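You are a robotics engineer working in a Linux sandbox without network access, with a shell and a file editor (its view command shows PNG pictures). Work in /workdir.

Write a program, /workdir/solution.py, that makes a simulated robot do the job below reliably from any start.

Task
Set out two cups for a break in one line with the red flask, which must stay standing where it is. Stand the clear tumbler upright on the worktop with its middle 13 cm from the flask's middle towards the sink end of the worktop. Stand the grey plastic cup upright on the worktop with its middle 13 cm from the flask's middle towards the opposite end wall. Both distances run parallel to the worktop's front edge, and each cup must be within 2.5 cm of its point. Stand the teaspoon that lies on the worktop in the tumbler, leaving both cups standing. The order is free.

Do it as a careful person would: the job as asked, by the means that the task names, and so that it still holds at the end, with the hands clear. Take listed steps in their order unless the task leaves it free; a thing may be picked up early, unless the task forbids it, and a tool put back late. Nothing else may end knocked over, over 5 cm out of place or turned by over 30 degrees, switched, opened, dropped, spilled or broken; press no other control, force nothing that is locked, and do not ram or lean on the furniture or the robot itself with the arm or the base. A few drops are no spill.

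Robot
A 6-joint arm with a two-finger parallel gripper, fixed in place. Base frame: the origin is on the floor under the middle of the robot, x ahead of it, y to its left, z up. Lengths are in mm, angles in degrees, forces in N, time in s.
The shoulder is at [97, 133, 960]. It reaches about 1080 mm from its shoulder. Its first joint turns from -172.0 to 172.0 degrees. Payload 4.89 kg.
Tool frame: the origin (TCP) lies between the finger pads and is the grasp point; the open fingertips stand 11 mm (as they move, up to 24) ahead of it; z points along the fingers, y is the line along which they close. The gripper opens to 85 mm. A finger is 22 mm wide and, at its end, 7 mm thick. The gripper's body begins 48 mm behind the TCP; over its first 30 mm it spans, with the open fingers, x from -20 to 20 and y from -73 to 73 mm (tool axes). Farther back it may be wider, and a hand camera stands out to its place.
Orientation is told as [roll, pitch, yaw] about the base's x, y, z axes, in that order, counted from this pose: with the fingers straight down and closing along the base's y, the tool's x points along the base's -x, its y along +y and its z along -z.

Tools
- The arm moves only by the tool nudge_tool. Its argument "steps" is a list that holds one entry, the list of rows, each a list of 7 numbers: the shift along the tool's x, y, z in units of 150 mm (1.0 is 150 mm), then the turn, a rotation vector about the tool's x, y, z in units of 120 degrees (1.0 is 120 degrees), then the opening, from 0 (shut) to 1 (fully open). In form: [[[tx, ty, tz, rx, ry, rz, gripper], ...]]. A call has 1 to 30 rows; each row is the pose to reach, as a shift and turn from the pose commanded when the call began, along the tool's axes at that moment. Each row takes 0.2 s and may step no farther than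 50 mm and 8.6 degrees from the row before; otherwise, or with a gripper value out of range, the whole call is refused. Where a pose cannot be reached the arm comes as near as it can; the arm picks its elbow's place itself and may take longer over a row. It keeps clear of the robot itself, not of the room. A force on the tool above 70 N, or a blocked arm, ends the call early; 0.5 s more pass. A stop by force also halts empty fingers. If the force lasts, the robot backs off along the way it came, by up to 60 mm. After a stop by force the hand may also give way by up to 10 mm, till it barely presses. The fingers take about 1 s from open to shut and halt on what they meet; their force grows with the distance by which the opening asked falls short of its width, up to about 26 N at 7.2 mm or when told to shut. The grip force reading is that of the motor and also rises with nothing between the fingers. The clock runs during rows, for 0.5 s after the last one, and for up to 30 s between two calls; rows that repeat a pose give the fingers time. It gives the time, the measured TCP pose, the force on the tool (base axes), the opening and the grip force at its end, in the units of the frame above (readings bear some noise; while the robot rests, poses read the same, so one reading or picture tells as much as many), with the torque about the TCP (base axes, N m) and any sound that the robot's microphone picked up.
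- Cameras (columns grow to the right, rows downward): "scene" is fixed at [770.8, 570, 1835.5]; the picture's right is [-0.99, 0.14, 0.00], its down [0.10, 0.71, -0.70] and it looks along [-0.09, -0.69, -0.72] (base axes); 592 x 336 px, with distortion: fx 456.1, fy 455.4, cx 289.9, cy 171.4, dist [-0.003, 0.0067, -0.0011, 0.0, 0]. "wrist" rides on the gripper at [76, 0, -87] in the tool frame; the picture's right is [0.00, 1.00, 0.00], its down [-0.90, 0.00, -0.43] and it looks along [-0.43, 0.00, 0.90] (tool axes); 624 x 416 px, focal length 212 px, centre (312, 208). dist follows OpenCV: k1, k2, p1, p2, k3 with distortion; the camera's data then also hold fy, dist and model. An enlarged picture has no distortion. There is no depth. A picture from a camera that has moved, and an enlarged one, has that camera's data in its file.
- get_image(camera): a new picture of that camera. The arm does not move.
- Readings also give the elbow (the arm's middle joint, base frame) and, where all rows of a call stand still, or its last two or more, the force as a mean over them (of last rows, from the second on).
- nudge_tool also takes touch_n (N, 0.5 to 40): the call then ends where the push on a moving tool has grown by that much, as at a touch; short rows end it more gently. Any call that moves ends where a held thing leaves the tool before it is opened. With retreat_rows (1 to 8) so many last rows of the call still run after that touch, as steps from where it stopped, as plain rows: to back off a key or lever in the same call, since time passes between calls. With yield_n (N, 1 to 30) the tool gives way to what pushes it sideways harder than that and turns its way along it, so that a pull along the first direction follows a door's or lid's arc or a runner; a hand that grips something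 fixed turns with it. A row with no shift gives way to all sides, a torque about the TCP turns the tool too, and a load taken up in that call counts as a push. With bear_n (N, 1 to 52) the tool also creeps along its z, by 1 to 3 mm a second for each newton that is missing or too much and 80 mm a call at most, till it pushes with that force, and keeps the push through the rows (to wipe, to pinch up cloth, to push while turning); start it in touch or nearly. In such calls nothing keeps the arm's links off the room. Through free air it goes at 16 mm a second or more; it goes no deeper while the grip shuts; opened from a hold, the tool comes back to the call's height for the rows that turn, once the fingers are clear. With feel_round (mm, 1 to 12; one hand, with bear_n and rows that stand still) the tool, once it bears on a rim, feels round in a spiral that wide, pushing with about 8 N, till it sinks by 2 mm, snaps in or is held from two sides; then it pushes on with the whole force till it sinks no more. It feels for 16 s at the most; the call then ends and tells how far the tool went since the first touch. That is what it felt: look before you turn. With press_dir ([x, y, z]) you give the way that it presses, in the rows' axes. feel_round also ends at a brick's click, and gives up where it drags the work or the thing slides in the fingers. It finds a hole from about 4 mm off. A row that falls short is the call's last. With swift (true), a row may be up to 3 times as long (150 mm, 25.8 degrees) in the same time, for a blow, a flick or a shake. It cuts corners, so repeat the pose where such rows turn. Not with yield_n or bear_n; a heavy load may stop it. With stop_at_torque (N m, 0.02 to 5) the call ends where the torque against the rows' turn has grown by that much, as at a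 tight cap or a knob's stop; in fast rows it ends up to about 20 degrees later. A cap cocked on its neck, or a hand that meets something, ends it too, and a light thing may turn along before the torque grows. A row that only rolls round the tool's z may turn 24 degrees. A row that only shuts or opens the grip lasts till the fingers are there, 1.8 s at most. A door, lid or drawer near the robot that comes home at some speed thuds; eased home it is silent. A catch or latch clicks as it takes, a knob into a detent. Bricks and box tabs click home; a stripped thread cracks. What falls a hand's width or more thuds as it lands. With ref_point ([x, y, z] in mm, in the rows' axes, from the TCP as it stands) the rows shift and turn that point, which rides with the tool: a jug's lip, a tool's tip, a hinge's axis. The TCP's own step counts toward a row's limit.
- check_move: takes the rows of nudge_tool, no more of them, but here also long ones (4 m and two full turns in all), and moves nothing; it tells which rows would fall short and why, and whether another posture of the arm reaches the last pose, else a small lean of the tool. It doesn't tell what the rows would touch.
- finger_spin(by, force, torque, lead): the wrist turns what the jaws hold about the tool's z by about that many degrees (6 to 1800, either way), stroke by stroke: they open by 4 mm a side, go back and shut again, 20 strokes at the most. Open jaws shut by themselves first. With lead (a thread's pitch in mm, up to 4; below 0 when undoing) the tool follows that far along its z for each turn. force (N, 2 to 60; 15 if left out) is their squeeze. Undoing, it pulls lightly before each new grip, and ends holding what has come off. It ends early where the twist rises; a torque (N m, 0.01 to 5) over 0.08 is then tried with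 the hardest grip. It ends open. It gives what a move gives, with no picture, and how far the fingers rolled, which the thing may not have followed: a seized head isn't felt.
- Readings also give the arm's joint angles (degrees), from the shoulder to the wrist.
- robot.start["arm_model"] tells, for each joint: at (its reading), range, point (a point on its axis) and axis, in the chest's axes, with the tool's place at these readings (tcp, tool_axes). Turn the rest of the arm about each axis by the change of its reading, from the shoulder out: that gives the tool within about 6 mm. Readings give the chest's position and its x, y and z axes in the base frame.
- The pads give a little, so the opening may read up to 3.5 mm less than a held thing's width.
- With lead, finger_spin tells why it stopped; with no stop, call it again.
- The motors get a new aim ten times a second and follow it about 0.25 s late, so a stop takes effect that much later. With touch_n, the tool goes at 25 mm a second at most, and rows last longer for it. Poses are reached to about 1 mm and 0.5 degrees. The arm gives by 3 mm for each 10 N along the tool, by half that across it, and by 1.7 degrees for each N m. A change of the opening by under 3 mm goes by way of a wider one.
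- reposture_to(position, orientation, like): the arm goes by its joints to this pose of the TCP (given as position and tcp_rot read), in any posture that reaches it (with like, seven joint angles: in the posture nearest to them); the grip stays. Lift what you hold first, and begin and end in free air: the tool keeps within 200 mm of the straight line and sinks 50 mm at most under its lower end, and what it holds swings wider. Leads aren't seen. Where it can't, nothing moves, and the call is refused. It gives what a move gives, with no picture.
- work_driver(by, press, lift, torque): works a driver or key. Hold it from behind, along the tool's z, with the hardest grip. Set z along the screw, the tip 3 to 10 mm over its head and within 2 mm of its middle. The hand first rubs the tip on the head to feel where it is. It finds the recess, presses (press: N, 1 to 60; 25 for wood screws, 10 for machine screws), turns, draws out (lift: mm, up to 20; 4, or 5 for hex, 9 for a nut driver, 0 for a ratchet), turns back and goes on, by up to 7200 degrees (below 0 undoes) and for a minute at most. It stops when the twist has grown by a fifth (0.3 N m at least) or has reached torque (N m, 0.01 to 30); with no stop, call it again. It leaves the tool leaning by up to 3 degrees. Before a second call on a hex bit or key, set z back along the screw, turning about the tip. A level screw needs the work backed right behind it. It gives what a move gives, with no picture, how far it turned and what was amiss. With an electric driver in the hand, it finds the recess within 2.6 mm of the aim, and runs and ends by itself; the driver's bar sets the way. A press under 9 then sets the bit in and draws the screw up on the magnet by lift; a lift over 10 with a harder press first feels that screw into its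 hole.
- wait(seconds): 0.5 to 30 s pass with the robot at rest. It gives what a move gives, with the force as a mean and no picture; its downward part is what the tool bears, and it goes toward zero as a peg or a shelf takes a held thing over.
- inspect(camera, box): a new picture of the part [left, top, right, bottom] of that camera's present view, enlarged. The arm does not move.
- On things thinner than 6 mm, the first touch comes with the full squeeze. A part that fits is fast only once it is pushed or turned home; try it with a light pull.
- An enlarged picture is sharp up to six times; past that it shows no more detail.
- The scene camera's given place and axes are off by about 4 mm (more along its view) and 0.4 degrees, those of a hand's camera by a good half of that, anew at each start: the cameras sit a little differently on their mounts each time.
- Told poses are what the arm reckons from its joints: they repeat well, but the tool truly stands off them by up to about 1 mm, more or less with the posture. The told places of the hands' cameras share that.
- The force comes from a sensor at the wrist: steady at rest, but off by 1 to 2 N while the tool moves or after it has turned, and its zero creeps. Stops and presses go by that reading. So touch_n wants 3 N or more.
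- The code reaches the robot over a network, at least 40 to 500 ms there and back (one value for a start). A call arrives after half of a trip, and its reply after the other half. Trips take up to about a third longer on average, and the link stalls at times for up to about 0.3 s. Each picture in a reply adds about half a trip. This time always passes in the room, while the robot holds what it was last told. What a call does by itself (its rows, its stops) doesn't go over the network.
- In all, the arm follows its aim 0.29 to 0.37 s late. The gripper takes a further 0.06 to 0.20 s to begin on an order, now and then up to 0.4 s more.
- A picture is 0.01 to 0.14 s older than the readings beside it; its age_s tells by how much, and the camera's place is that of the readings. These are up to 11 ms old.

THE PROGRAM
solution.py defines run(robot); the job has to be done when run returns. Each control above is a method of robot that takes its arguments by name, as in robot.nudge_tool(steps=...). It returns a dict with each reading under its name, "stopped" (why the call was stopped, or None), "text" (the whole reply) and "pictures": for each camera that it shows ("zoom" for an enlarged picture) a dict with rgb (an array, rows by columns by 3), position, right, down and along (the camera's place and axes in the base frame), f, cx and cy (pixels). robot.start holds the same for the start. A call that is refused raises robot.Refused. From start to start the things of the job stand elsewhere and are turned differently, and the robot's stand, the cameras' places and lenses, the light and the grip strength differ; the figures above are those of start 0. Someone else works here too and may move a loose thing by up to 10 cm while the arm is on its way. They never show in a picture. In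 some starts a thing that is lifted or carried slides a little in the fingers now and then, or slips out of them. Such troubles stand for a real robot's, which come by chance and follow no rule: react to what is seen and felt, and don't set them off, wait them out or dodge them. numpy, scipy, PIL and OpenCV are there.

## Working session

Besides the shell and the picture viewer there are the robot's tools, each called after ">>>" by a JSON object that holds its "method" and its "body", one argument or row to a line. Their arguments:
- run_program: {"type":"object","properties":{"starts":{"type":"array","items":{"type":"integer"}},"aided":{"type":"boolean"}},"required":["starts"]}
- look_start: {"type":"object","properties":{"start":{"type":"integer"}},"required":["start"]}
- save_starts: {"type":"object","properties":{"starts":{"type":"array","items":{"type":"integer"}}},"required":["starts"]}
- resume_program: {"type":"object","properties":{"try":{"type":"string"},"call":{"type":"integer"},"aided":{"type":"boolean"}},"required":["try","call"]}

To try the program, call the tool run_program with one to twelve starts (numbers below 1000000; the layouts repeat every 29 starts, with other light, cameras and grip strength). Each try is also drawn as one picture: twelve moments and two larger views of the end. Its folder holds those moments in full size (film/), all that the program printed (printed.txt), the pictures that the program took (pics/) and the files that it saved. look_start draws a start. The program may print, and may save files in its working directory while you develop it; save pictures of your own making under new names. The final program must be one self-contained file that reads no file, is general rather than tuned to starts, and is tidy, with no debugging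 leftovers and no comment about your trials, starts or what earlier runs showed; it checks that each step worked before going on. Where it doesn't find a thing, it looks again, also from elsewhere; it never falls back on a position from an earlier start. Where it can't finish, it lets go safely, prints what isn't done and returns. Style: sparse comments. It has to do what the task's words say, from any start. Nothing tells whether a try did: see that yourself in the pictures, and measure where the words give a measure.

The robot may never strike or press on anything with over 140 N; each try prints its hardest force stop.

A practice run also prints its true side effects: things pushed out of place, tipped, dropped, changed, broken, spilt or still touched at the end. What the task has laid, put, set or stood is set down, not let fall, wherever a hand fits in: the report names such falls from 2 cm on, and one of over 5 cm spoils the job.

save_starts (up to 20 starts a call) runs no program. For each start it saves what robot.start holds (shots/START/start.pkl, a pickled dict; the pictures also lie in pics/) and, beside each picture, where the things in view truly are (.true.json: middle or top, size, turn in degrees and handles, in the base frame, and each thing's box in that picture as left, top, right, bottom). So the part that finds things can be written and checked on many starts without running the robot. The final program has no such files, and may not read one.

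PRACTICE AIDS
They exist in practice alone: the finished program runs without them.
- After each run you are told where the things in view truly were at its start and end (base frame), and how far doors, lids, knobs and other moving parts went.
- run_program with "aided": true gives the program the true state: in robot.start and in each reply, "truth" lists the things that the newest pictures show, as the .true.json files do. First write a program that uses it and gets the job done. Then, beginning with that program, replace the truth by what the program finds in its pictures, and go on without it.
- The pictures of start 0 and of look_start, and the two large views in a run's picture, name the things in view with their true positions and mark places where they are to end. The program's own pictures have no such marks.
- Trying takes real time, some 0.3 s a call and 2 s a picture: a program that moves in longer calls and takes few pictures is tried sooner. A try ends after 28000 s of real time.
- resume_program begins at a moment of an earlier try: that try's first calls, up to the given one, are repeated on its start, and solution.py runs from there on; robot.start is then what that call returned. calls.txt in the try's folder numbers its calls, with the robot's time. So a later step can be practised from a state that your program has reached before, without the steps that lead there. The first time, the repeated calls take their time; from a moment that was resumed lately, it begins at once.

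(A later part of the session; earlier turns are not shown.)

```bash
cd /workdir; ls; ls dev runs; cat dev/p0_head.py; cat dev/p1_view.py
```

```text
dev
pics
runs
shots
solution.py
start0
dev:
a.png
aided.py
b.png
data.py
ev1.py
ev2.py
ev3.py
ev4.py
ev5.py
ev5c.py
ev6.py
ev7.py
inhand.py
m1.py
m2.py
mock.py
mont.py
ov.py
ov_s0.png
ov_s1.png
ov_w0.png
ov_w1.png
p0_head.py
p1_view.py
p2_arm.py
show.py

runs:
002_start0
003_start0
003_start12
003_start5
004_start1
004_start11
004_start12
004_start13
004_start16
004_start2
004_start3
004_start4
004_start6
004_start7
004_start8
004_start9
005_start2
"""Set the tumbler and the plastic cup out beside the flask and stand the teaspoon in the tumbler.

Lengths are in mm and angles in degrees. A hand pose is [x, y, z, heading, tilt, roll]:
a positive tilt swings the fingers from straight down towards the heading.
"""
from collections import namedtuple
from functools import lru_cache, partial

import cv2
import numpy as np
from scipy import ndimage
from scipy.spatial.transform import Rotation

Round = namedtuple("Round", "foot rim height")

TOP = 850.0
DEPTH = 630.0
RACK_HEIGHT = 130.0
SHAPES = {"flask": Round(38, 38, 265), "tumbler": Round(35, 39.5, 92), "cup": Round(28, 36.5, 100)}
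GLASS_FLOOR = 12.0
SPACING = 130.0
TOLERANCE = 25.0
OPEN = 85.0
SPOON_GAP = 26.0
CARRY = 32.0
DOWN = np.diag([-1.0, 1.0, -1.0])


class Setback(Exception):
    """A step did not work out; the job goes on from a fresh look."""


def unit(angle):
    a = np.radians(angle)
    return np.stack([np.cos(a), np.sin(a)], -1)


def bearing(v):
    return np.degrees(np.arctan2(v[..., 1], v[..., 0]))


def wrap(angle):
    return (angle + 180) % 360 - 180


def dist(a, b):
    return np.linalg.norm(np.asarray(a)[..., :2] - np.asarray(b)[..., :2], axis=-1)


def grid(*axes):
    return np.stack(np.meshgrid(*axes, indexing="ij"), -1).reshape(-1, len(axes)).astype(float)


def axes_of(pose):
    pose = np.asarray(pose, float)
    angles = pose.reshape(-1, 6)[:, [4, 5, 3]] * [-1, 1, 1]
    return (Rotation.from_euler("yxz", angles, degrees=True).as_matrix() @ DOWN).reshape(pose.shape[:-1] + (3, 3))


def shifted(pose, up=0.0, back=0.0):
    out = np.array(pose, float)
    out[..., :3] += [0, 0, up] - back * axes_of(pose)[..., 2]
    return out


def spoon_spine(s):
    """Points of the spoon's middle line in its own frame; s runs from -70 (handle end) to 70 (tip)."""
    s = np.asarray(s, float)
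    return np.stack([s, 0 * s, np.interp(s, [-70, -55, -35, 0, 15, 25, 70], [1.5, 2, 4.5, 10.5, 13, 12, 9])], -1)


def lying(place, points):
    """Spoon-frame points in the base frame, for a spoon lying at place [x, y, direction]."""
    place = np.asarray(place, float)[..., None, :]
    xy = place[..., :2] + points[:, :1] * unit(place[..., 2]) + points[:, 1:2] * unit(place[..., 2] + 90)
    return np.concatenate([xy, 0 * xy[..., :1] + TOP + points[:, 2:]], -1)
def climb(score, start, spans, rounds=5):
    """Maximise score by ever finer grids around start; gives the best value and where it is."""
    best, spans = np.asarray(start, float), np.asarray(spans, float)
    for count in [7] + [5] * (rounds - 1):
        trials = best + grid(*[np.linspace(-s, s, count) for s in spans])
        values = score(trials)
        best, spans = trials[values.argmax()], spans * 0.4
    return values.max(), best


def ring(radius, height, count=48):
    """Points on a level circle and their tangents."""
    angle = np.arange(count) * 360 / count
    return np.c_[radius * unit(angle), 0 * angle + height], np.c_[unit(angle + 90), 0 * angle]


@lru_cache
def spoon_outline(grow=0.0):
    """Points and tangents of the spoon's outline in its own frame: 24 on the bowl, then 24 on the handle."""
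    turn = unit(np.linspace(-160, 160, 24))
    s = np.tile(np.linspace(-66, 16, 12), 2)
    half = np.maximum(np.interp(s, [-60, -35, 0, 16], [4.8, 4.4, 2.8, 2]) + grow, 0) * np.repeat([-1, 1], 12)
    points = spoon_spine(np.r_[47 + (23 + grow) * turn[:, 0], s])
    points[:, 1] = np.r_[(14 + grow) * turn[:, 1], half]
    tangents = np.r_[unit(bearing(turn[:, ::-1] * [-23, 14])), unit(np.repeat([0, 180], 12))]
    return points, np.c_[tangents, np.zeros(48)]


def outline(name):
    return spoon_outline() if name == "spoon" else ring(SHAPES[name].rim - 1.2, SHAPES[name].height - 0.5)


def balls_of(name, place):
    """Balls [x, y, z, radius] that fill a thing."""
    if name == "spoon":
        return np.c_[lying(place, spoon_spine([-62, -46, -30, -14, 2, 18, 38, 56])), [9] * 6 + [15] * 2]
    shape = SHAPES[name]
    return grid([place[0]], [place[1]], TOP + np.arange(20, shape.height - 10, 20), [shape.rim])


def edge_field(gray, blur, floor, thin=False):
    """Edge direction as a double-angle vector, of length near 1 wherever the slope is well above floor."""
    gx, gy = (ndimage.gaussian_filter(gray, blur, order=order) for order in ((0, 1), (1, 0)))
    tensor = cv2.GaussianBlur(np.dstack([gx * gx - gy * gy, 2 * gx * gy, gx * gx + gy * gy]), (0, 0), blur)
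    strength = ndimage.maximum_filter(tensor[..., 2], 7 if thin else 1)
    return tensor[..., :2] / (strength[..., None] + floor ** 2)


class View:
    """One picture, and how well a thing at a given place would explain it."""

    def __init__(self, picture, offset=0.0):
        self.eye = picture["position"] + offset
        self.axes = np.array([picture["right"], picture["down"], picture["along"]])
        self.focal = np.array([picture["f"], picture.get("fy", picture["f"])])
        self.centre = np.array([picture["cx"], picture["cy"]]) - 0.5
        rgb = np.asarray(picture["rgb"], np.float32)
        if picture.get("dist") is not None:
            matrix = np.r_[np.c_[np.diag(self.focal), self.centre], [[0, 0, 1]]]
            maps = cv2.initUndistortRectifyMap(matrix, np.array(picture["dist"], float), None, matrix,
                                               rgb.shape[1::-1], cv2.CV_32FC1)
            rgb = cv2.remap(rgb, *maps, cv2.INTER_CUBIC, borderMode=cv2.BORDER_REPLICATE).clip(0, 255)
        self.colour = np.log(rgb + 12)
        self.gray = self.colour[..., 1:].mean(2)
        self.red = cv2.GaussianBlur(((self.colour[..., 0] - self.colour[..., 1:].max(2) - 0.15) / 0.3).clip(0, 1), (0, 0), 0.7)
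        self.edges = edge_field(self.gray, 0.8, 0.02)
        self.clear = np.ones(self.gray.shape, np.float32)

    def hide(self, balls):
        """Mark the parts of the picture that the balls cover."""
        rows, cols = self.gray.shape
        pixels = grid(np.arange(1.5, rows, 4), np.arange(1.5, cols, 4))[:, ::-1]
        rays = np.c_[(pixels - self.centre) / self.focal, np.ones(len(pixels))] @ self.axes
        rays /= np.linalg.norm(rays, axis=1, keepdims=True)
        to = balls[:, :3] - self.eye
        graze = np.sum(to ** 2, 1) - balls[:, 3] ** 2
        covered = ((rays @ to.T > np.sqrt(np.abs(graze))) & (graze > 0)).any(1)
        self.clear *= cv2.resize(np.float32(~covered).reshape(-1, (cols + 2) // 4), (cols, rows))

    def project(self, points):
        """Columns and rows of base-frame points."""
        local = np.float32(self.axes @ points.reshape(-1, 3).T - (self.axes @ self.eye)[:, None])
        depth = np.maximum(local[2], 1)
        return [(local[k] / depth * float(self.focal[k]) + float(self.centre[k])).reshape(points.shape[:-1]) for k in (0, 1)]

    def sample(self, image, points):
        cols, rows = (p.clip(-9, 999).reshape(-1, points.shape[-2]) for p in self.project(points))
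        return cv2.remap(image, cols, rows, cv2.INTER_LINEAR).reshape(points.shape[:-1] + image.shape[2:])

    def shows(self, points):
        return self.sample(self.clear, points).mean(-1)

    def agreement(self, points, ahead, edges=None):
        """Per point, how well the picture's edge there runs towards the point ahead of it."""
        dx, dy = np.subtract(self.project(ahead), self.project(points))
        edge = self.sample(self.edges if edges is None else edges, points)
        return (edge[..., 0] * (dy * dy - dx * dx) - edge[..., 1] * 2 * dx * dy) / (dx * dx + dy * dy + 1e-9)

    def plan(self, centre, half, height, cell=2.0):
        """Edges as seen from straight above, were they all at the given height; also each cell's place."""
        steps = np.arange(-half, half + cell, cell)
        x, y = np.meshgrid(centre[0] + steps, centre[1] + steps)
        cells = np.dstack([x, y, 0 * x + TOP + height])
        seen = cv2.erode(np.float32(self.sample(self.clear, cells) > 0.99), np.ones((9, 9)))
        return edge_field(self.sample(self.gray, cells), 0.9, 0.015) * seen[..., None], cells

    def proposals(self, name, centre, half, allowed):
        """The places whose surroundings look most like the thing's outline."""
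        points, tangents = outline(name)
        edges, cells = self.plan(centre, half + 50, points[:, 2].mean())
        free = allowed(cells) & (dist(cells, centre) < half)
        if name == "spoon":
            on_handle = free & (np.linalg.norm(edges, axis=2) > 0.55)
            on_handle[1::2] = False
            lines = np.c_[cells[on_handle][:, :2], bearing(edges[on_handle]) / 2 + 90]
            places = np.concatenate([lines + [0, 0, turn] for turn in (-6, 0, 6, 174, 180, 186)])
            scores = np.concatenate([[]] + [self.match_spoon(partial(lying, places[i:i + 2000]))
                                            for i in range(0, len(places), 2000)])
        else:
            col, row = np.round(points[:, :2] / 2 + 22).astype(int).T
            kernel = np.zeros((45, 45, 2), np.float32)
            kernel[row, col] = unit(2 * bearing(tangents) + 180) / len(points)
            scores = sum(cv2.filter2D(edges[..., k], -1, kernel[..., k]) for k in (0, 1))[free]
            places = cells[free][:, :2]
        places, found = places[np.argsort(-scores)[:np.sum(scores > 0.2)]], []
        while len(places) and len(found) < (40 if name == "spoon" else 10):
            found.append(places[0])
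            places = places[(dist(places, places[0]) > 20) | (np.abs(wrap(places[:, 2:] - places[0, 2:])) > 40).any(1)]
        return found

    def fit_rim(self, name, near, span=8.0):
        points, tangents = outline(name)
        radius, height = SHAPES[name].rim, SHAPES[name].height

        def match(shifts):
            at = points + np.c_[shifts, np.full(len(shifts), TOP)][:, None, :3]
            return self.agreement(at, at + tangents).mean(1)

        def match_band(shifts):
            """The glass rim is a dark band, whose two edges would each satisfy match."""
            shades = [self.sample(self.gray, ring(radius + step, height - 1)[0] + shifts[:, None])
                      for step in (-4.2, -1.7, -0.7, 1.8)]
            band = np.tanh((shades[0] - shades[1]) / 0.7) + np.tanh((shades[3] - shades[2]) / 0.7)
            return band.mean(1) + 0.3 * match(shifts)

        score, place = climb(match, near[:2], [span, span])
        fine = match_band if name == "tumbler" else match
        shift = climb(lambda s: fine(s) - 0.003 * (s[:, 2] - TOP) ** 2, [*place, TOP], [3.5, 3.5, 2.5])[1]
        score = max(score, match(shift[None])[0])
        inside, outside = (self.sample(self.colour, ring(radius + step, height)[0] + shift) for step in (-10, 8))
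        darker = np.median((outside - inside).mean(1))
        tint = np.ptp(np.median(inside, 0) - np.median(self.colour[::8, ::8], (0, 1)))
        looks_right = np.interp(darker, [0.08, 0.2], [0.4, 1] if name == "cup" else [1, 0.4])
        looks_right *= np.interp(tint, [0.25, 0.45], [1, 0.4 if name == "cup" else 1])
        return score * looks_right, shift[:2]

    def match_spoon(self, put):
        """Scores for spoon poses, where put takes spoon-frame points to the base frame for each pose."""
        points, tangents = spoon_outline()
        agreed = self.agreement(put(points), put(points + tangents))
        bowl = agreed[:, :24].reshape(-1, 4, 6).mean(2)
        shape = np.sqrt((bowl.mean(1) / 2 + bowl.min(1) / 2).clip(0.01) * agreed[:, 24:].mean(1).clip(0.01))
        inside, outside = (self.sample(self.gray, put(spoon_outline(grow)[0])) for grow in (-2.5, 3.5))
        stands_out = np.tanh(np.abs(outside - inside) / 0.3)
        return shape * (0.4 + 0.6 * np.sqrt(stands_out[:, :24].mean(1) * stands_out[:, 24:].reshape(-1, 2, 12).min(1).mean(1)))

    def stands_alone(self, put):
        """How far the spoon's area, and nothing around it, differs from the background."""
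        around = self.sample(self.colour, put(spoon_outline(10)[0]))

        def differs(colours):
            return np.interp(np.abs(colours - np.median(around, 0)).max(1), [0.1, 0.3], [0, 1]).mean()

        bowl = np.concatenate([spoon_outline(grow)[0][:24] for grow in (-3, -7)])
        parts = bowl, spoon_spine(np.arange(-66, 10, 4)), spoon_spine([-80, -86, -92])
        bowl, handle, beyond = (differs(self.sample(self.colour, put(part))) for part in parts)
        return max(min(bowl, handle) - differs(around), 0) * (1 - 0.6 * beyond)

    def fit_spoon(self, near, span=8.0):
        score, place = climb(lambda places: self.match_spoon(partial(lying, places)), near, [span, span, 7], 4)
        return np.sqrt(score * self.stands_alone(partial(lying, place))), place

    def fit(self, name, near, span=8.0):
        return self.fit_spoon(near, span) if name == "spoon" else self.fit_rim(name, near, span)

    def match_flask(self, places, margin):
        """Red just inside the outline of the flask's band, and none just outside it."""
        radius, low, high = SHAPES["flask"].rim, TOP + 11, TOP + 198
        facing = bearing(self.eye[:2] - places)[:, None]
        limb = np.degrees(np.arccos(np.minimum(radius / dist(places, self.eye), 1)))[:, None]
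        around = np.r_[np.repeat([-1, 1], 10), np.tile(np.linspace(-0.7, 0.7, 10), 2)]
        heights = np.r_[np.tile(np.linspace(low + 15, high - 15, 10), 2), np.repeat([low, high], 10)]
        red = []
        for step in (-margin, margin):
            xy = places[:, None] + (radius + np.repeat([step, 0], 20))[:, None] * unit(facing + limb * around)
            z = heights + np.repeat([0, 0, -step, step], 10) * 1.5
            red.append(self.sample(self.red, np.dstack([xy, 0 * facing + z])))
        return (red[0] * (1 - red[1])).mean(1)

    def find_flask(self, centre, half):
        steps = np.arange(-half, half, 12)
        places = centre[:2] + grid(steps, steps)
        scores = np.concatenate([self.match_flask(part, 12) for part in np.array_split(places, 8)])
        place = climb(lambda p: self.match_flask(p, 6) + self.match_flask(p, 2), places[scores.argmax()], [16, 16])[1]
        return self.match_flask(place[None], 6)[0], place

    def mount_error(self, pose, edges):
        """How far the hand camera sits off its told place (tool axes), from where the open pads' edges show."""
        corners = np.array([(11, 49.5, -24), (11, 49.5, 10.5), (11, 42.7, 10.5), (-11, 42.7, 10), (-11, 42.7, -20)])
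        sides = [np.linspace(a, b, 12)[2:-2] * [1, s, 1] for s in (-1, 1) for a, b in zip(corners, corners[1:])]
        points, ahead = (np.concatenate([side[part] for side in sides]) for part in (slice(-1), slice(1, None)))

        def match(errors):
            return self.agreement(*[pose[:3] + (p - errors[:, None]) @ axes_of(pose).T for p in (points, ahead)], edges).mean(1)

        errors = grid(*[np.arange(-7, 7.1)] * 3)
        return climb(match, errors[match(errors).argmax()], [1, 1, 1], 4)
```

```bash
cd /workdir; cat dev/p2_arm.py; cat dev/aided.py; cat dev/data.py
```

```text
class Arm:
    """Moves the hand, and knows where the links would be at any hand pose."""

    def __init__(self, robot):
        self.robot = robot
        model = robot.start["arm_model"]
        point, axis = np.array(model["point"]), np.array(model["axis"])
        self.base = point[0] + robot.start["chest position"]
        self.upper = np.linalg.norm(np.cross(point[3] - point[1], axis[1]))
        self.fore = np.linalg.norm(np.cross(point[4] - point[3], axis[1]))
        self.offset = (point[5] - point[0]) @ axis[1]
        self.link = abs((point[6] - point[5]) @ axis[5])
        self.hand = (model["tcp"] - point[5]) @ axis[6]
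        self.gap = OPEN
        self.note(robot.start)

    def note(self, reading):
        self.width = reading["width"]
        self.force = np.array(reading["ft_force"])
        tilt, roll, heading = Rotation.from_euler("xyz", reading["tcp_rot"], degrees=True).as_euler("yxz", degrees=True)
        joints = reading["joint angles"]
        rough = joints[0] - joints[6]
        self.pose = np.array([*reading["position"], rough + wrap(heading - rough), -tilt, roll])

    def outward(self, place):
        """The heading at which the last joint is in the middle of its range."""
        v = np.asarray(place)[..., :2] - self.base[:2]
        return bearing(v) - np.degrees(np.arctan2(self.offset, np.linalg.norm(v, axis=-1)))

    def links(self, poses):
        """Whether each pose is within reach, and balls (centres, radii) that cover wrist and forearm."""
        axes = axes_of(poses)
        x, z = axes[..., 0], axes[..., 2]
        wrist = poses[:, :3] - self.hand * z - self.base
        span = np.linalg.norm(wrist[:, :2], axis=1)
        swing = bearing(wrist) - np.degrees(np.arcsin(np.clip(self.offset / span, -1, 1)))
        side = np.c_[unit(swing + 90), 0 * swing]
        ahead = np.cross(z, side)
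        bend = np.linalg.norm(ahead, axis=1)
        ahead /= bend[:, None] + 1e-9
        spin = np.degrees(np.arctan2(np.sum(np.cross(-ahead, x) * z, 1), np.sum(-ahead * x, 1)))
        knee = wrist - self.link * ahead
        end = knee - self.offset * side
        reach = np.linalg.norm(end, axis=1, keepdims=True)
        along = (self.upper ** 2 - self.fore ** 2 + reach ** 2) / (2 * reach)
        elbow = (along * end + np.sqrt(np.maximum(self.upper ** 2 - along ** 2, 0)) * np.cross(end, side)) / reach
        able = (reach[:, 0] < self.upper + self.fore - 4) & (reach[:, 0] > 230) & (span > self.offset + 90)
        able &= (np.abs(spin) < 171) & (bend > 0.4)
        runs = [(wrist, knee - 20 * ahead, 5), (knee, end - 20 * side, 6), (end, elbow, 11)]
        centres = np.concatenate([np.linspace(a, b, n, axis=1) for a, b, n in runs], 1) + self.base
        return able, centres, np.r_[np.full(21, 44.0), 70]

    @staticmethod
    def hand_balls(gap):
        """Balls [x, y, z, radius] that cover the hand, in the tool frame; the first six are the fingers."""
        tip = np.interp(gap, [0, 30, 60, OPEN], [24, 23, 19, 11])
        half = gap / 2
        pairs = [(half + 4, tip - 9, 12), (half + 7, tip - 26, 13), (half + 14, tip - 47, 22),
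                 (half / 2 + 29, -55, 23), (45, -78, 23)]
        balls = [(0, side * y, z, r) for y, z, r in pairs for side in (-1, 1)]
        balls += [(0, 0, -72, 24), (-37, 0, -102, 27), (52, 0, -114, 16), (82, 0, -99, 25)]
        return np.array(balls + [(0, 0, z, 41) for z in range(-105, -270, -27)], float)

    def follow(self, stops, speed=40.0, touch=None):
        """Go through the poses in straight lines at speed mm a row; tell why it ended early, if it did."""
        path, last = [], self.pose
        for stop in stops:
            change = stop - last
            rows = max(np.linalg.norm(change[:3]) / speed, np.linalg.norm(change[3:]) / 6.5)
            ramp = 1 if touch else 3
            count = int(rows) + ramp
            pace = np.minimum(np.minimum(np.arange(count), np.arange(count)[::-1]) + 1, ramp)
            path += list(last + np.outer(np.cumsum(pace) / pace.sum(), change))
            last = stop
        path.append(last)
        for part in np.array_split(np.array(path), (len(path) + 29) // 30):
            now = axes_of(self.pose)
            shift = (part[:, :3] - self.pose[:3]) @ now / 150
            turn = Rotation.from_matrix(now.T @ axes_of(part)).as_rotvec(degrees=True) / 120
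            rows = np.c_[shift, turn, np.full(len(part), self.gap / OPEN)]
            reply = self.robot.nudge_tool(steps=[rows.tolist()], **({"touch_n": touch} if touch else {}))
            self.note(reply)
            if reply["stopped"]:
                return reply["stopped"]
        return None

    def move(self, *stops, **how):
        stopped = self.follow(stops, **how)
        if stopped:
            raise Setback(f"a move ended early: {stopped}")
        if np.linalg.norm(self.pose[:3] - stops[-1][:3]) > 12:
            raise Setback("the hand fell short of its pose")

    def grip(self, gap, rows=3):
        gaps = np.r_[np.linspace(self.gap, gap, rows + 1)[1:], gap, gap]
        self.gap = gap
        self.note(self.robot.nudge_tool(steps=[[[0.0] * 6 + [float(g / OPEN)] for g in gaps]]))


class Planner:
    """Chooses grips and routes that keep the whole arm clear of what stands on the worktop."""

    def __init__(self, arm, world):
        self.arm, self.world = arm, world
        self.random = np.random.default_rng(0)

    def room(self, poses, gap, posts, load=None):
        """Least distance of arm, hand and load from the posts, the wall and the worktop, per pose."""
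        shape, poses = poses.shape[:-1], poses.reshape(-1, 6)
        able, link_centres, link_radii = self.arm.links(poses)
        hand = self.arm.hand_balls(gap)
        balls = hand if load is None else np.vstack([hand, load])
        centres = poses[:, None, :3] + balls[:, :3] @ axes_of(poses).transpose(0, 2, 1)
        centres, radii = np.concatenate([centres, link_centres], 1), np.r_[balls[:, 3], link_radii]
        room = (centres[:, 6:len(hand), 2] - TOP - hand[6:, 3]).min(1) + 10
        room = np.minimum(room, (link_centres[..., 2] - TOP - link_radii).min(1))
        room = np.minimum(room, (DEPTH - self.world.depth(centres) - radii).min(1))
        for x, y, radius, top in posts:
            out = np.hypot(centres[..., 0] - x, centres[..., 1] - y) - radius
            over = centres[..., 2] - top
            apart = np.hypot(np.maximum(out, 0), np.maximum(over, 0)) + np.minimum(np.maximum(out, over), 0)
            room = np.minimum(room, (apart - radii).min(1))
        return np.where(able, room, -999.0).reshape(shape)

    def room_along(self, stops, *args):
        lines = [np.linspace(a, b, 4) for a, b in zip(stops, stops[1:])]
        return self.room(np.concatenate(lines), *args).min(0)

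    @staticmethod
    def tightness(room):
        return np.where(room < 3, np.inf, np.maximum(35 - room, 0) ** 2 / 15)

    def route(self, goal, posts, load=None, level=False):
        """Stops that lead to the goal pose; a level route keeps the present height and tilt."""
        start, gap = self.arm.pose, max(self.arm.gap, min(self.arm.width, OPEN))
        ends = self.room(np.array([start, goal]), gap, posts, load)
        least = min(8, ends[ends > -900].min(initial=99) - 2)

        def cost(a, b):
            a, b = np.broadcast_arrays(np.atleast_2d(a), np.atleast_2d(b))
            length = np.linalg.norm((b - a) * [1, 1, 1, 2.5, 4, 4], axis=1)
            line = np.linspace(a, b, 33)[1:]
            room = self.room(line, gap, posts, load)
            risk = (np.maximum(50 - room, 0) / 12) ** 2
            if load is not None:
                risk += np.maximum(70 - self.world.depth(line), 0) / 15
            return np.where(room.min(0) < least, np.inf, 40 + length * (1 + risk.mean(0)))

        count = 160
        via = start + self.random.uniform(-0.2, 1.2, (count, 6)).clip(0, 1)[:, [0, 0, 0, 1, 2, 2]] * (goal - start)
        via[:, :2] += self.random.normal(size=(count, 2)) * self.random.uniform(10, 200, (count, 1))
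        if not level:
            via[:, 2] += self.random.uniform(0, 1, count) ** 2 * np.maximum(TOP + 380 - via[:, 2], 0)
        first, last = cost(start, via), cost(via, goal)
        i, j = grid(np.argsort(first)[:48:3], np.argsort(last)[:48:3]).astype(int).T
        double = first[i] + cost(via[i], via[j]) + last[j]
        one, two = np.argmin(first + last), np.argmin(double)
        price, stops = min([(cost(start, goal)[0], []), (first[one] + last[one], [via[one]]),
                            (double[two], [via[i[two]], via[j[two]]])], key=lambda option: option[0])
        if np.isinf(price):
            raise Setback("no clear route")
        return stops + [goal]

    @staticmethod
    def over_cup(grasp):
        return shifted(grasp, up=34, back=14)

    def cup_stances(self, name, place, tilts, posts):
        """Per tilt, the best pose to hold a cup that stands at place, and its cost."""
        turns = np.arange(-160, 161, 10)
        poses = grid([place[0]], [place[1]], [TOP + SHAPES[name].height - 17], self.arm.outward(place) + turns, tilts, [0])
        poses = shifted(poses, back=2).reshape(len(turns), len(tilts), 6)
        room = self.room_along([shifted(poses, up=-5), shifted(poses, up=CARRY), self.over_cup(poses)], OPEN, posts)
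        cost = self.tightness(room) + 0.06 * np.abs(turns)[:, None]
        return poses[cost.argmin(0), np.arange(len(tilts))], cost.min(0)

    def cup_move(self, name, goal):
        """Cost and grasp pose for taking a cup to goal; the tilt has to suit both ends."""
        tilts = np.arange(0, 66, 5)
        posts = self.world.posts(without=[name])
        grasps, taking = self.cup_stances(name, self.world.places[name], tilts, posts)
        cost = taking + self.cup_stances(name, goal, tilts, posts)[1] + 0.4 * tilts
        return cost.min(), grasps[cost.argmin()]

    def spoon_grasps(self, place, styles, gap=SPOON_GAP):
        """Poses with the fingertips on the worktop astride the handle, for styles [station, turn, lean, roll]."""
        station, turn, lean, roll = styles.T
        spot = place[:2] + station[:, None] * unit(place[2])
        outward = self.arm.outward(spot)
        poses = np.c_[spot, 0 * lean, outward + wrap(place[2] + 180 + turn - outward), -lean, roll]
        axes = axes_of(poses)
        poses[:, 2] = TOP - (axes[:, 2] @ grid([-11, 11], [-gap / 2 - 7, gap / 2 + 7], [23]).T).min(1)
        poses[:, :2] -= np.einsum("nij,nj->ni", axes, np.c_[np.clip(-lean / 5, -6, 6), 0 * lean, 0 * lean + 20])[:, :2]
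        return poses

    @staticmethod
    def over_spoon(grasp):
        return shifted(grasp, up=20, back=30)

    @staticmethod
    def in_hand(place, grasp):
        """Six points along the spoon, from the handle's end to the tip, in the tool frame."""
        return (lying(place, spoon_spine([-70, -35, 0, 35, 58, 70])) - grasp[:3]) @ axes_of(grasp)

    def spoon_costs(self, place, styles, posts):
        poses = self.spoon_grasps(place, styles)
        room = self.room_along([poses, self.over_spoon(poses)], SPOON_GAP, posts)
        bite = spoon_spine(styles[:, 0])[:, 2] - 16 * np.sin(np.radians(np.abs(styles[:, 3])))
        return self.tightness(np.where(bite > 2.4, room, 0)), poses

    def spoon_pick(self, place, posts):
        """Cost and style of the best grip by which a lying spoon can be stood in the tumbler."""
        styles = grid([-36, -28, -20], [0, -5, 5, -11, 11], [5, 12, 20, 28, 36, 45], [0, -6, 6, -11, 11, -16, 16])
        cost, poses = self.spoon_costs(place, styles, posts)
        cost += np.abs(styles - [-36, 0, 28, 0]) @ [0.6, 0.8, 0.5, 1.2]
        best = np.argsort(cost)[:12]
        total = [cost[i] + self.spoon_stance(self.in_hand(place, poses[i]))[0] for i in best]
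        return min(total), styles[best[np.argmin(total)]]

    def spoon_stance(self, held):
        """Cost and pose for standing a held spoon on the tumbler's floor."""
        centre = self.world.places["tumbler"]
        tip, direction = held[-1], held[-1] - held[1]
        turn, lean = grid(np.arange(-120, 121, 10), [0, 6, 12]).T
        tilt = np.degrees(np.arctan2(direction[0], direction[2])) - lean
        heading = self.arm.outward(centre) + turn
        poses = np.c_[centre - 0.7 * lean[:, None] * unit(heading), 0 * turn + TOP + GLASS_FLOOR, heading, tilt, 0 * turn]
        poses[:, :3] -= axes_of(poses) @ tip
        stops = [shifted(poses, up=110), poses, shifted(poses, up=25, back=55)]
        room = self.room_along(stops, SPOON_GAP, self.world.posts(without=["spoon", "tumbler"]))
        over_rim = self.room(poses, SPOON_GAP, self.world.posts(without=["spoon"]))
        cost = self.tightness(room) + self.tightness(np.where(over_rim > -5, over_rim + 20, 0))
        cost += 0.06 * np.abs(turn) + 0.5 * np.abs(lean - 10)
        return cost.min(), poses[cost.argmin()]
import pickle
np.set_printoptions(precision=1,suppress=True,linewidth=200)
NAMES={'tumbler':'tumbler','plastic cup':'cup','vacuum flask':'flask','teaspoon':'spoon'}
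class World:
    def __init__(s,robot):
        s.robot=robot; s.places={}; s.along=unit(45); s.inward=unit(-45); s.front=500; s.log=[]; s.raw={}
        s.take(robot.start,'start')
    def take(s,r,tag):
        for t in r.get('truth',[]):
            if t['name'] in NAMES:
                n=NAMES[t['name']]; p=np.array(t['centre'][:2]+([t['yaw']] if n=='spoon' else []))
                s.places[n]=p; s.raw[n]=t
            if t['name']=='right worktop': s.front=np.array(t['top'][:2])@s.inward-335
        s.log.append(dict(tag=tag,pictures=r['pictures'],truth=r['truth'],raw=dict(s.raw),pose=s.arm.pose if hasattr(s,'arm') else None,width=s.arm.width if hasattr(s,'arm') else 85))
        print('LOOK',tag,{NAMES[t['name']]:(t['centre'],t['yaw'],t['tilt']) for t in r['truth'] if t['name'] in NAMES})
    def look(s,tag,cam='wrist'): s.take(s.robot.get_image(camera=cam),tag)
    def depth(s,p): return p[...,:2]@s.inward-s.front
    def posts(s,without=()):
        out=[]
        for n,p in s.places.items():
            if n in without: continue
            if n=='spoon': out+=[[*q[:2],r,TOP+14] for q,r in zip(lying(p,spoon_spine([-62,-40,-18,5,35,56])),[9,9,9,9,15,15])]
            else: out.append([*p,SHAPES[n].rim,TOP+SHAPES[n].height])
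        return np.array(out)
    def goal(s,n): return s.places['flask']+(SPACING if n=='tumbler' else -SPACING)*s.along
class Spy:
    def __init__(s,r): s.r=r; s.start=r.start; s.Refused=r.Refused
    def __getattr__(s,k):
        def f(**a):
            r=getattr(s.r,k)(**a)
            if k=='nudge_tool': print('   ',r['clock'],len(a['steps'][0]),a.get('touch_n'),r['position'],r['tcp_rot'],'F',r['ft_force'],'w',r['width'],r['gripper_force'],r['stopped'],{x:r[x] for x in r if 'sound' in x or 'hear' in x})
            return r
        return f
def run(robot):
    robot=Spy(robot)
    arm=Arm(robot); w=World(robot); w.arm=arm; pl=Planner(arm,w)
    def survey(tag):
        c=np.mean([p[:2] for p in w.places.values()],0); c=c+(150-w.depth(c))*w.inward
        arm.move(*pl.route(np.array([*c,TOP+330,-45,0,0]),w.posts())); w.look(tag); w.look(tag,'scene')
    try:
        survey('survey')
        for name in ('tumbler','cup'):
          for attempt in range(3):
           try:
            for k in range(3):
                cost,g=pl.cup_move(name,w.goal(name)); print(name,cost,g)
                was=w.places[name]
                if k==0: arm.move(*pl.route(shifted(pl.over_cup(g),up=45),w.posts())); w.look('high '+name); continue
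                arm.move(*pl.route(pl.over_cup(g),w.posts())); w.look('over '+name)
                if dist(was,w.places[name])<2: break
            arm.move(pl.over_cup(g)); arm.move(g,speed=5,touch=6)
            arm.grip(2*SHAPES[name].rim-14); 
            g=arm.pose; arm.move(shifted(g,up=CARRY),speed=12); w.look('lift '+name)
            posts=w.posts([name]); p=pl.cup_stances(name,w.goal(name),[g[4]],posts)[0][0]
            load=np.c_[np.array([[0,0,h] for h in (0,-35,-65)])@axes_of(g),[42]*3]
            arm.move(*pl.route(shifted(p,up=CARRY),posts,load,True),speed=25); w.look('carried '+name); w.look('carried '+name,'scene')
            print(arm.follow([shifted(p,up=8)],speed=5,touch=5) or arm.follow([shifted(p,up=-8)],speed=1.5,touch=4))
            arm.grip(OPEN);  arm.move(pl.over_cup(arm.pose),speed=12); w.look('left '+name)
            break
           except Setback as e:
            print('SETBACK',e); arm.grip(OPEN); w.look('setback'); arm.move(pl.over_cup(arm.pose),speed=12); survey('again')
        survey('mid')
        for attempt in range(3):
          try:
            for k in range(3):
                cost,st=pl.spoon_pick(w.places['spoon'],w.posts(['spoon'])); g=pl.spoon_grasps(w.places['spoon'],st[None])[0]; print('spoon',cost,st,g)
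                was=w.places['spoon']
                if k==0: arm.grip(SPOON_GAP)
                arm.move(*pl.route(pl.over_spoon(g),w.posts())); w.look('over spoon')
                if dist(was,w.places['spoon'])<2: break
            arm.move(shifted(g,up=8),speed=5,touch=6); print(arm.follow([shifted(g,up=-6)],speed=1.2,touch=4),arm.pose-g)
            up=arm.pose[2]-g[2]+1.2; arm.move(shifted(g,up=up)); arm.grip(14); arm.move(shifted(pl.spoon_grasps(was,st[None],10)[0],up=up)); arm.grip(0)
            g=arm.pose; pts=(lying(was,spoon_spine([-70,-35,0,35,58,70]))-g[:3])@axes_of(g)
            arm.move(pl.over_spoon(g),speed=12); w.look('lift spoon')
            if arm.width<3: raise Setback('no spoon')
            p=pl.spoon_stance(pts)[1]; print(p)
            arm.move(*pl.route(shifted(p,up=110),w.posts(['spoon']),np.c_[pts[:5],[8,8,8,15,15]]),speed=25); w.look('carried spoon'); w.look('carried spoon','scene')
            print(arm.follow([shifted(p,up=10)],speed=5,touch=4) or arm.follow([shifted(p,up=-6)],speed=1.2,touch=3),arm.pose-p)
            arm.grip(SPOON_GAP); arm.move(shifted(arm.pose,up=25,back=55),speed=12); w.look('left spoon')
            break
          except Setback as e:
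            print('SETBACK',e); w.look('setback'); arm.move(shifted(arm.pose,up=30),speed=12); survey('again')
        w.places.pop('spoon'); posts=np.vstack([w.posts(),[*w.places['tumbler'],60,TOP+150]])
        c=w.places['flask']+50*w.along; c=c-max(110,w.depth(c)-200)*w.inward
        arm.move(*pl.route(np.array([*c,TOP+330,-45,10,0]),posts)); arm.grip(OPEN); w.look('end'); w.look('end','scene')
    finally:
        pickle.dump(w.log,open('log.pkl','wb'))
import io,contextlib,traceback
_run=run
def run(robot):
    f=open('trace.txt','w')
    with contextlib.redirect_stdout(f):
        try: _run(robot)
        except Exception: traceback.print_exc(file=f); print('SETBACK crash')
    f.close()
    for l in open('trace.txt'):
        if 'SETBACK' in l: print(l.strip()[:150])
import pickle,glob,json,numpy as np,sys,os
sys.path.insert(0,'.')
import types
S=types.ModuleType('S')
exec(compile('\n\n'.join(open(f'dev/{f}.py').read() for f in ('p0_head','p1_view','p2_arm','p3_job') if os.path.exists(f'dev/{f}.py')),'S','exec'),S.__dict__)
np.set_printoptions(precision=2,suppress=True,linewidth=200)
NAMES={'tumbler':'tumbler','plastic cup':'cup','vacuum flask':'flask','teaspoon':'spoon'}
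class R: start=pickle.load(open('shots/0/start.pkl','rb'))
arm=S.Arm(R)
def view(e,cam,off=0):
    v=S.View(e['pictures'][cam],off)
    if e['pose'] is not None:
        h=arm.hand_balls(e['width']); h[:,:3]=e['pose'][:3]+h[:,:3]@S.axes_of(e['pose']).T
        _,c,r=arm.links(e['pose'][None]); v.hide(np.r_[h,np.c_[c[0],r]])
    return v
def entries(pat,tags):
    import re
    for d in sorted(glob.glob(pat)):
        if not os.path.exists(d+'/log.pkl'): continue
        for k,e in enumerate(pickle.load(open(d+'/log.pkl','rb'))):
            for cam in e['pictures']:
                if re.search(tags,e['tag']+' '+cam): yield d[5:],k,e,cam
```

```bash
cd /workdir; cat dev/ev6.py; cat dev/ev5c.py; cat dev/ev1.py; cat dev/show.py; cat dev/ev7.py; ls runs/004_start1 runs/004_start1/*/ | head -70; cat shots/0/pics/*scene*.true.json | head -c 3000
```

```text
from data import *
import itertools
D=[]
corners = np.array([(11, 49.5, -24), (11, 49.5, 10.5), (11, 42.7, 10.5), (-11, 42.7, 10), (-11, 42.7, -20)])
O=[]
for d,es in itertools.groupby(entries('runs/00[34]*','^(survey|high|over [tc]|left [tc]).*wrist'),lambda x:x[0]):
    es=[x[2] for x in es]; V=[view(e,'wrist') for e in es]; F=[S.edge_field(v.gray,.7,.05,True) for v in V]
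    o=np.array([V[k].mount_error(es[k]['pose'],np.mean(F[:k+1],0))[1] for k in range(len(V))]); o1=np.array([V[k].mount_error(es[k]['pose'],F[k])[1] for k in range(len(V))])
    print(d,o[0]-o[-1],o[2]-o[-1],o[-1],o1.std(0)); O.append(o[-1])
    row=[]
    for s in(-1,1):
        for a,b,ax in zip(corners,corners[1:],(1,2,1,1)):
            side=np.linspace(a,b,12)[2:-2]; t=np.arange(-2,2,.05)*(3 if ax==2 else 1); P=(side+t[:,None,None]*np.eye(3)[ax])*[1,s,1]-o[-1]
            P=es[-1]['pose'][:3]+P@S.axes_of(es[-1]['pose']).T; m=V[-1].agreement(P[:,:-1],P[:,1:],np.mean(F,0)).mean(1); row.append((t[m.argmax()],m.max()))
    D.append(row)
print(np.mean(D,0).T,np.std(D,0).T[0],np.mean(O,0))
from data import *
import itertools,cv2
from mont import mont
out=[]
for d,es in itertools.groupby(entries(sys.argv[1],'^(survey|high|over [tc]|left [tc]).*wrist'),lambda x:x[0]):
    es=list(es); e=es[0][2]; o=view(e,'wrist').mount_error(e['pose'],np.mean([S.edge_field(view(x[2],'wrist').gray,.7,.05,True) for x in es[:3]],0))[1]
    for _,k,e,cam in es:
        if 'cup' not in e['tag']: continue
        n='cup'; tr=np.array(e['raw'][n]['centre'][:2]); B=np.array([S.unit(e['pose'][3]),S.unit(e['pose'][3]+90)])
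        v=view(e,cam,S.axes_of(e['pose'])@o); s,p=v.fit_rim(n,tr+[3,-2],8); err=B@(p-tr)
        c,r=[int(x[0]) for x in v.project(np.array([[*tr,942]]))]
        im=cv2.resize(e['pictures'][cam]['rgb'][r-60:r+60,c-75:c+75,::-1],None,fx=3,fy=3,interpolation=cv2.INTER_CUBIC)
        for x,y in zip(*v.project(S.ring(38.3,941.5,16)[0]+[*p,0])): cv2.circle(im,(int((x-c+75.5)*3),int((y-r+60.5)*3)),2,(0,255,0),-1)
        cv2.putText(im,f"{d} {e['tag'][:4]} {e['pose'][4]:.0f} {err}",(2,16),0,.55,(0,255,255),1); out.append((abs(err[1]),im,err,e['tag'][:4],s))
out.sort(key=lambda x:-x[0]); mont([x[1] for x in out[:8]],4,300,'dev/a.png')
for t in('high','over','left'):
    a=np.array([x[2] for x in out if x[3]==t]); print(t,a.mean(0),a.std(0),np.abs(a).max(0),min(x[4] for x in out if x[3]==t))
from data import *
import time
res=[]
for d,k,e,cam in entries('runs/00[34]*','^(survey|mid)'):
    v=view(e,cam); raw=e['raw']; t=time.time()
    if 'flask' not in raw: continue
    fl=np.array(raw['flask']['centre'][:2])
    s,p=v.find_flask(np.array([60,0]),1150); res.append((d,k,cam,'flask',1,s,0,S.dist(p,fl)))
    front=300 if d.endswith('start6') else 440
    allowed=lambda c:(c[...,:2]@S.unit(-45)>front)&(S.dist(c,[60,0])<1100)
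    for n in('tumbler','cup','spoon'):
        if n not in raw or raw[n]['centre'][2]>905: continue
        tr=np.r_[raw[n]['centre'][:2],raw[n]['yaw']]
        F=[v.fit(n,p) for p in v.proposals(n,fl-150*S.unit(-45),650,allowed)]
        ok=lambda p:S.dist(p,tr)<25 and(n!='spoon' or abs(S.wrap(p[2]-tr[2]))<20)
        g=max([f for f in F if ok(f[1])],key=lambda f:f[0],default=(0,tr)); b=max([f[0] for f in F if not ok(f[1])],default=0)
        res.append((d,k,cam,n,v.shows(S.lying(tr,S.outline(n)[0])),g[0],b,S.dist(g[1],tr)))
print(time.time()-t)
for cam in('wrist','scene'):
  for n in('flask','tumbler','cup','spoon'):
    r=[x for x in res if x[2]==cam and x[3]==n]; a=np.array([x[4:] for x in r]); vis=a[:,0]>.9
    print(cam,n,len(r),vis.sum(),'true',np.percentile(a[vis,1],[0,10,50]),'false',np.percentile(a[:,2],[50,90,100]),'err',np.percentile(a[vis,3],[50,90,100]))
    for x in sorted([x for x in r if x[4]>.9 and x[5]<max(x[6]+.1,.45)],key=lambda x:x[5]-x[6])[:4]: print('     ',x[:2],np.array(x[4:]))
import pickle,sys,cv2,re
sys.path.insert(0,'dev')
from mont import mont
L=[]
for run in sys.argv[4:]:
  for e in pickle.load(open(f'runs/{run}/log.pkl','rb')):
    for k,p in e['pictures'].items():
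        if re.search(sys.argv[1],e['tag']+' '+k):
            a=p['rgb'][...,::-1].copy(); cv2.putText(a,run+' '+e['tag'],(5,20),0,.7,(0,255,255),2); L.append(a)
mont(L,int(sys.argv[2]),int(sys.argv[3]),'dev/a.png')
from data import *
for d,k,e,cam in list(entries('runs/004_start16','wrist'))[:9]:
    print(e['tag'],(e['pictures'][cam]['position']-(e['pose'] if e['pose'] is not None else np.zeros(6))[:3])@S.axes_of(e['pose'] if e['pose'] is not None else np.zeros(6)))
runs/004_start1:
calls.txt
film
film.png
log.pkl
pics
printed.txt
solution.py
trace.txt

runs/004_start1/film/:
00_0s.png
01_12s.png
02_28s.png
03_34s.png
04_50s.png
05_63s.png
06_69s.png
07_79s.png
08_92s.png
09_103s.png
10_111s.png
11_126s.png

runs/004_start1/pics/:
000_scene.json
000_scene.png
000_wrist.json
000_wrist.png
002_wrist.json
002_wrist.png
003_scene.json
003_scene.png
005_wrist.json
005_wrist.png
008_wrist.json
008_wrist.png
014_wrist.json
014_wrist.png
017_wrist.json
017_wrist.png
018_scene.json
018_scene.png
024_wrist.json
024_wrist.png
027_wrist.json
027_wrist.png
029_wrist.json
029_wrist.png
036_wrist.json
036_wrist.png
039_wrist.json
039_wrist.png
040_scene.json
040_scene.png
046_wrist.json
046_wrist.png
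049_wrist.json
049_wrist.png
050_scene.json
050_scene.png
054_wrist.json
054_wrist.png
065_wrist.json
065_wrist.png
068_wrist.json
068_wrist.png
069_scene.json
069_scene.png
075_wrist.json
{"time_s": 0.0, "things": [{"name": "tumbler", "centre": [871.0, -48.0, 896.0], "size": [80.0, 78.0, 92.0], "yaw": -137.0, "tilt": 0, "foot_top_z": [850.0, 942.0], "box": [195, 241, 232, 289]}, {"name": "right worktop", "top": [472.0, -713.0, 850.0], "size": [1580.0, 670.0], "yaw": -135.0}, {"name": "plastic cup", "centre": [643.0, -313.0, 900.0], "size": [74.0, 72.0, 100.0], "yaw": -8.0, "tilt": 0, "foot_top_z": [850.0, 950.0], "box": [280, 154, 307, 195]}, {"name": "teaspoon", "centre": [806.0, -230.0, 857.0], "size": [140.0, 29.0, 14.0], "yaw": -6.0, "tilt": 0, "foot_top_z": [850.0, 864.0], "handles": [[787.0, -228.0, 857.0]], "box": [213, 210, 264, 219]}, {"name": "glass", "top": [871.0, -48.0, 862.0], "size": [49.0, 49.0], "yaw": -137.0}, {"name": "vacuum flask", "centre": [784.0, -418.0, 976.0], "size": [76.0, 76.0, 253.0], "yaw": -135.0, "tilt": 0, "foot_top_z": [850.0, 1103.0], "box": [223, 116, 255, 176]}]}
```

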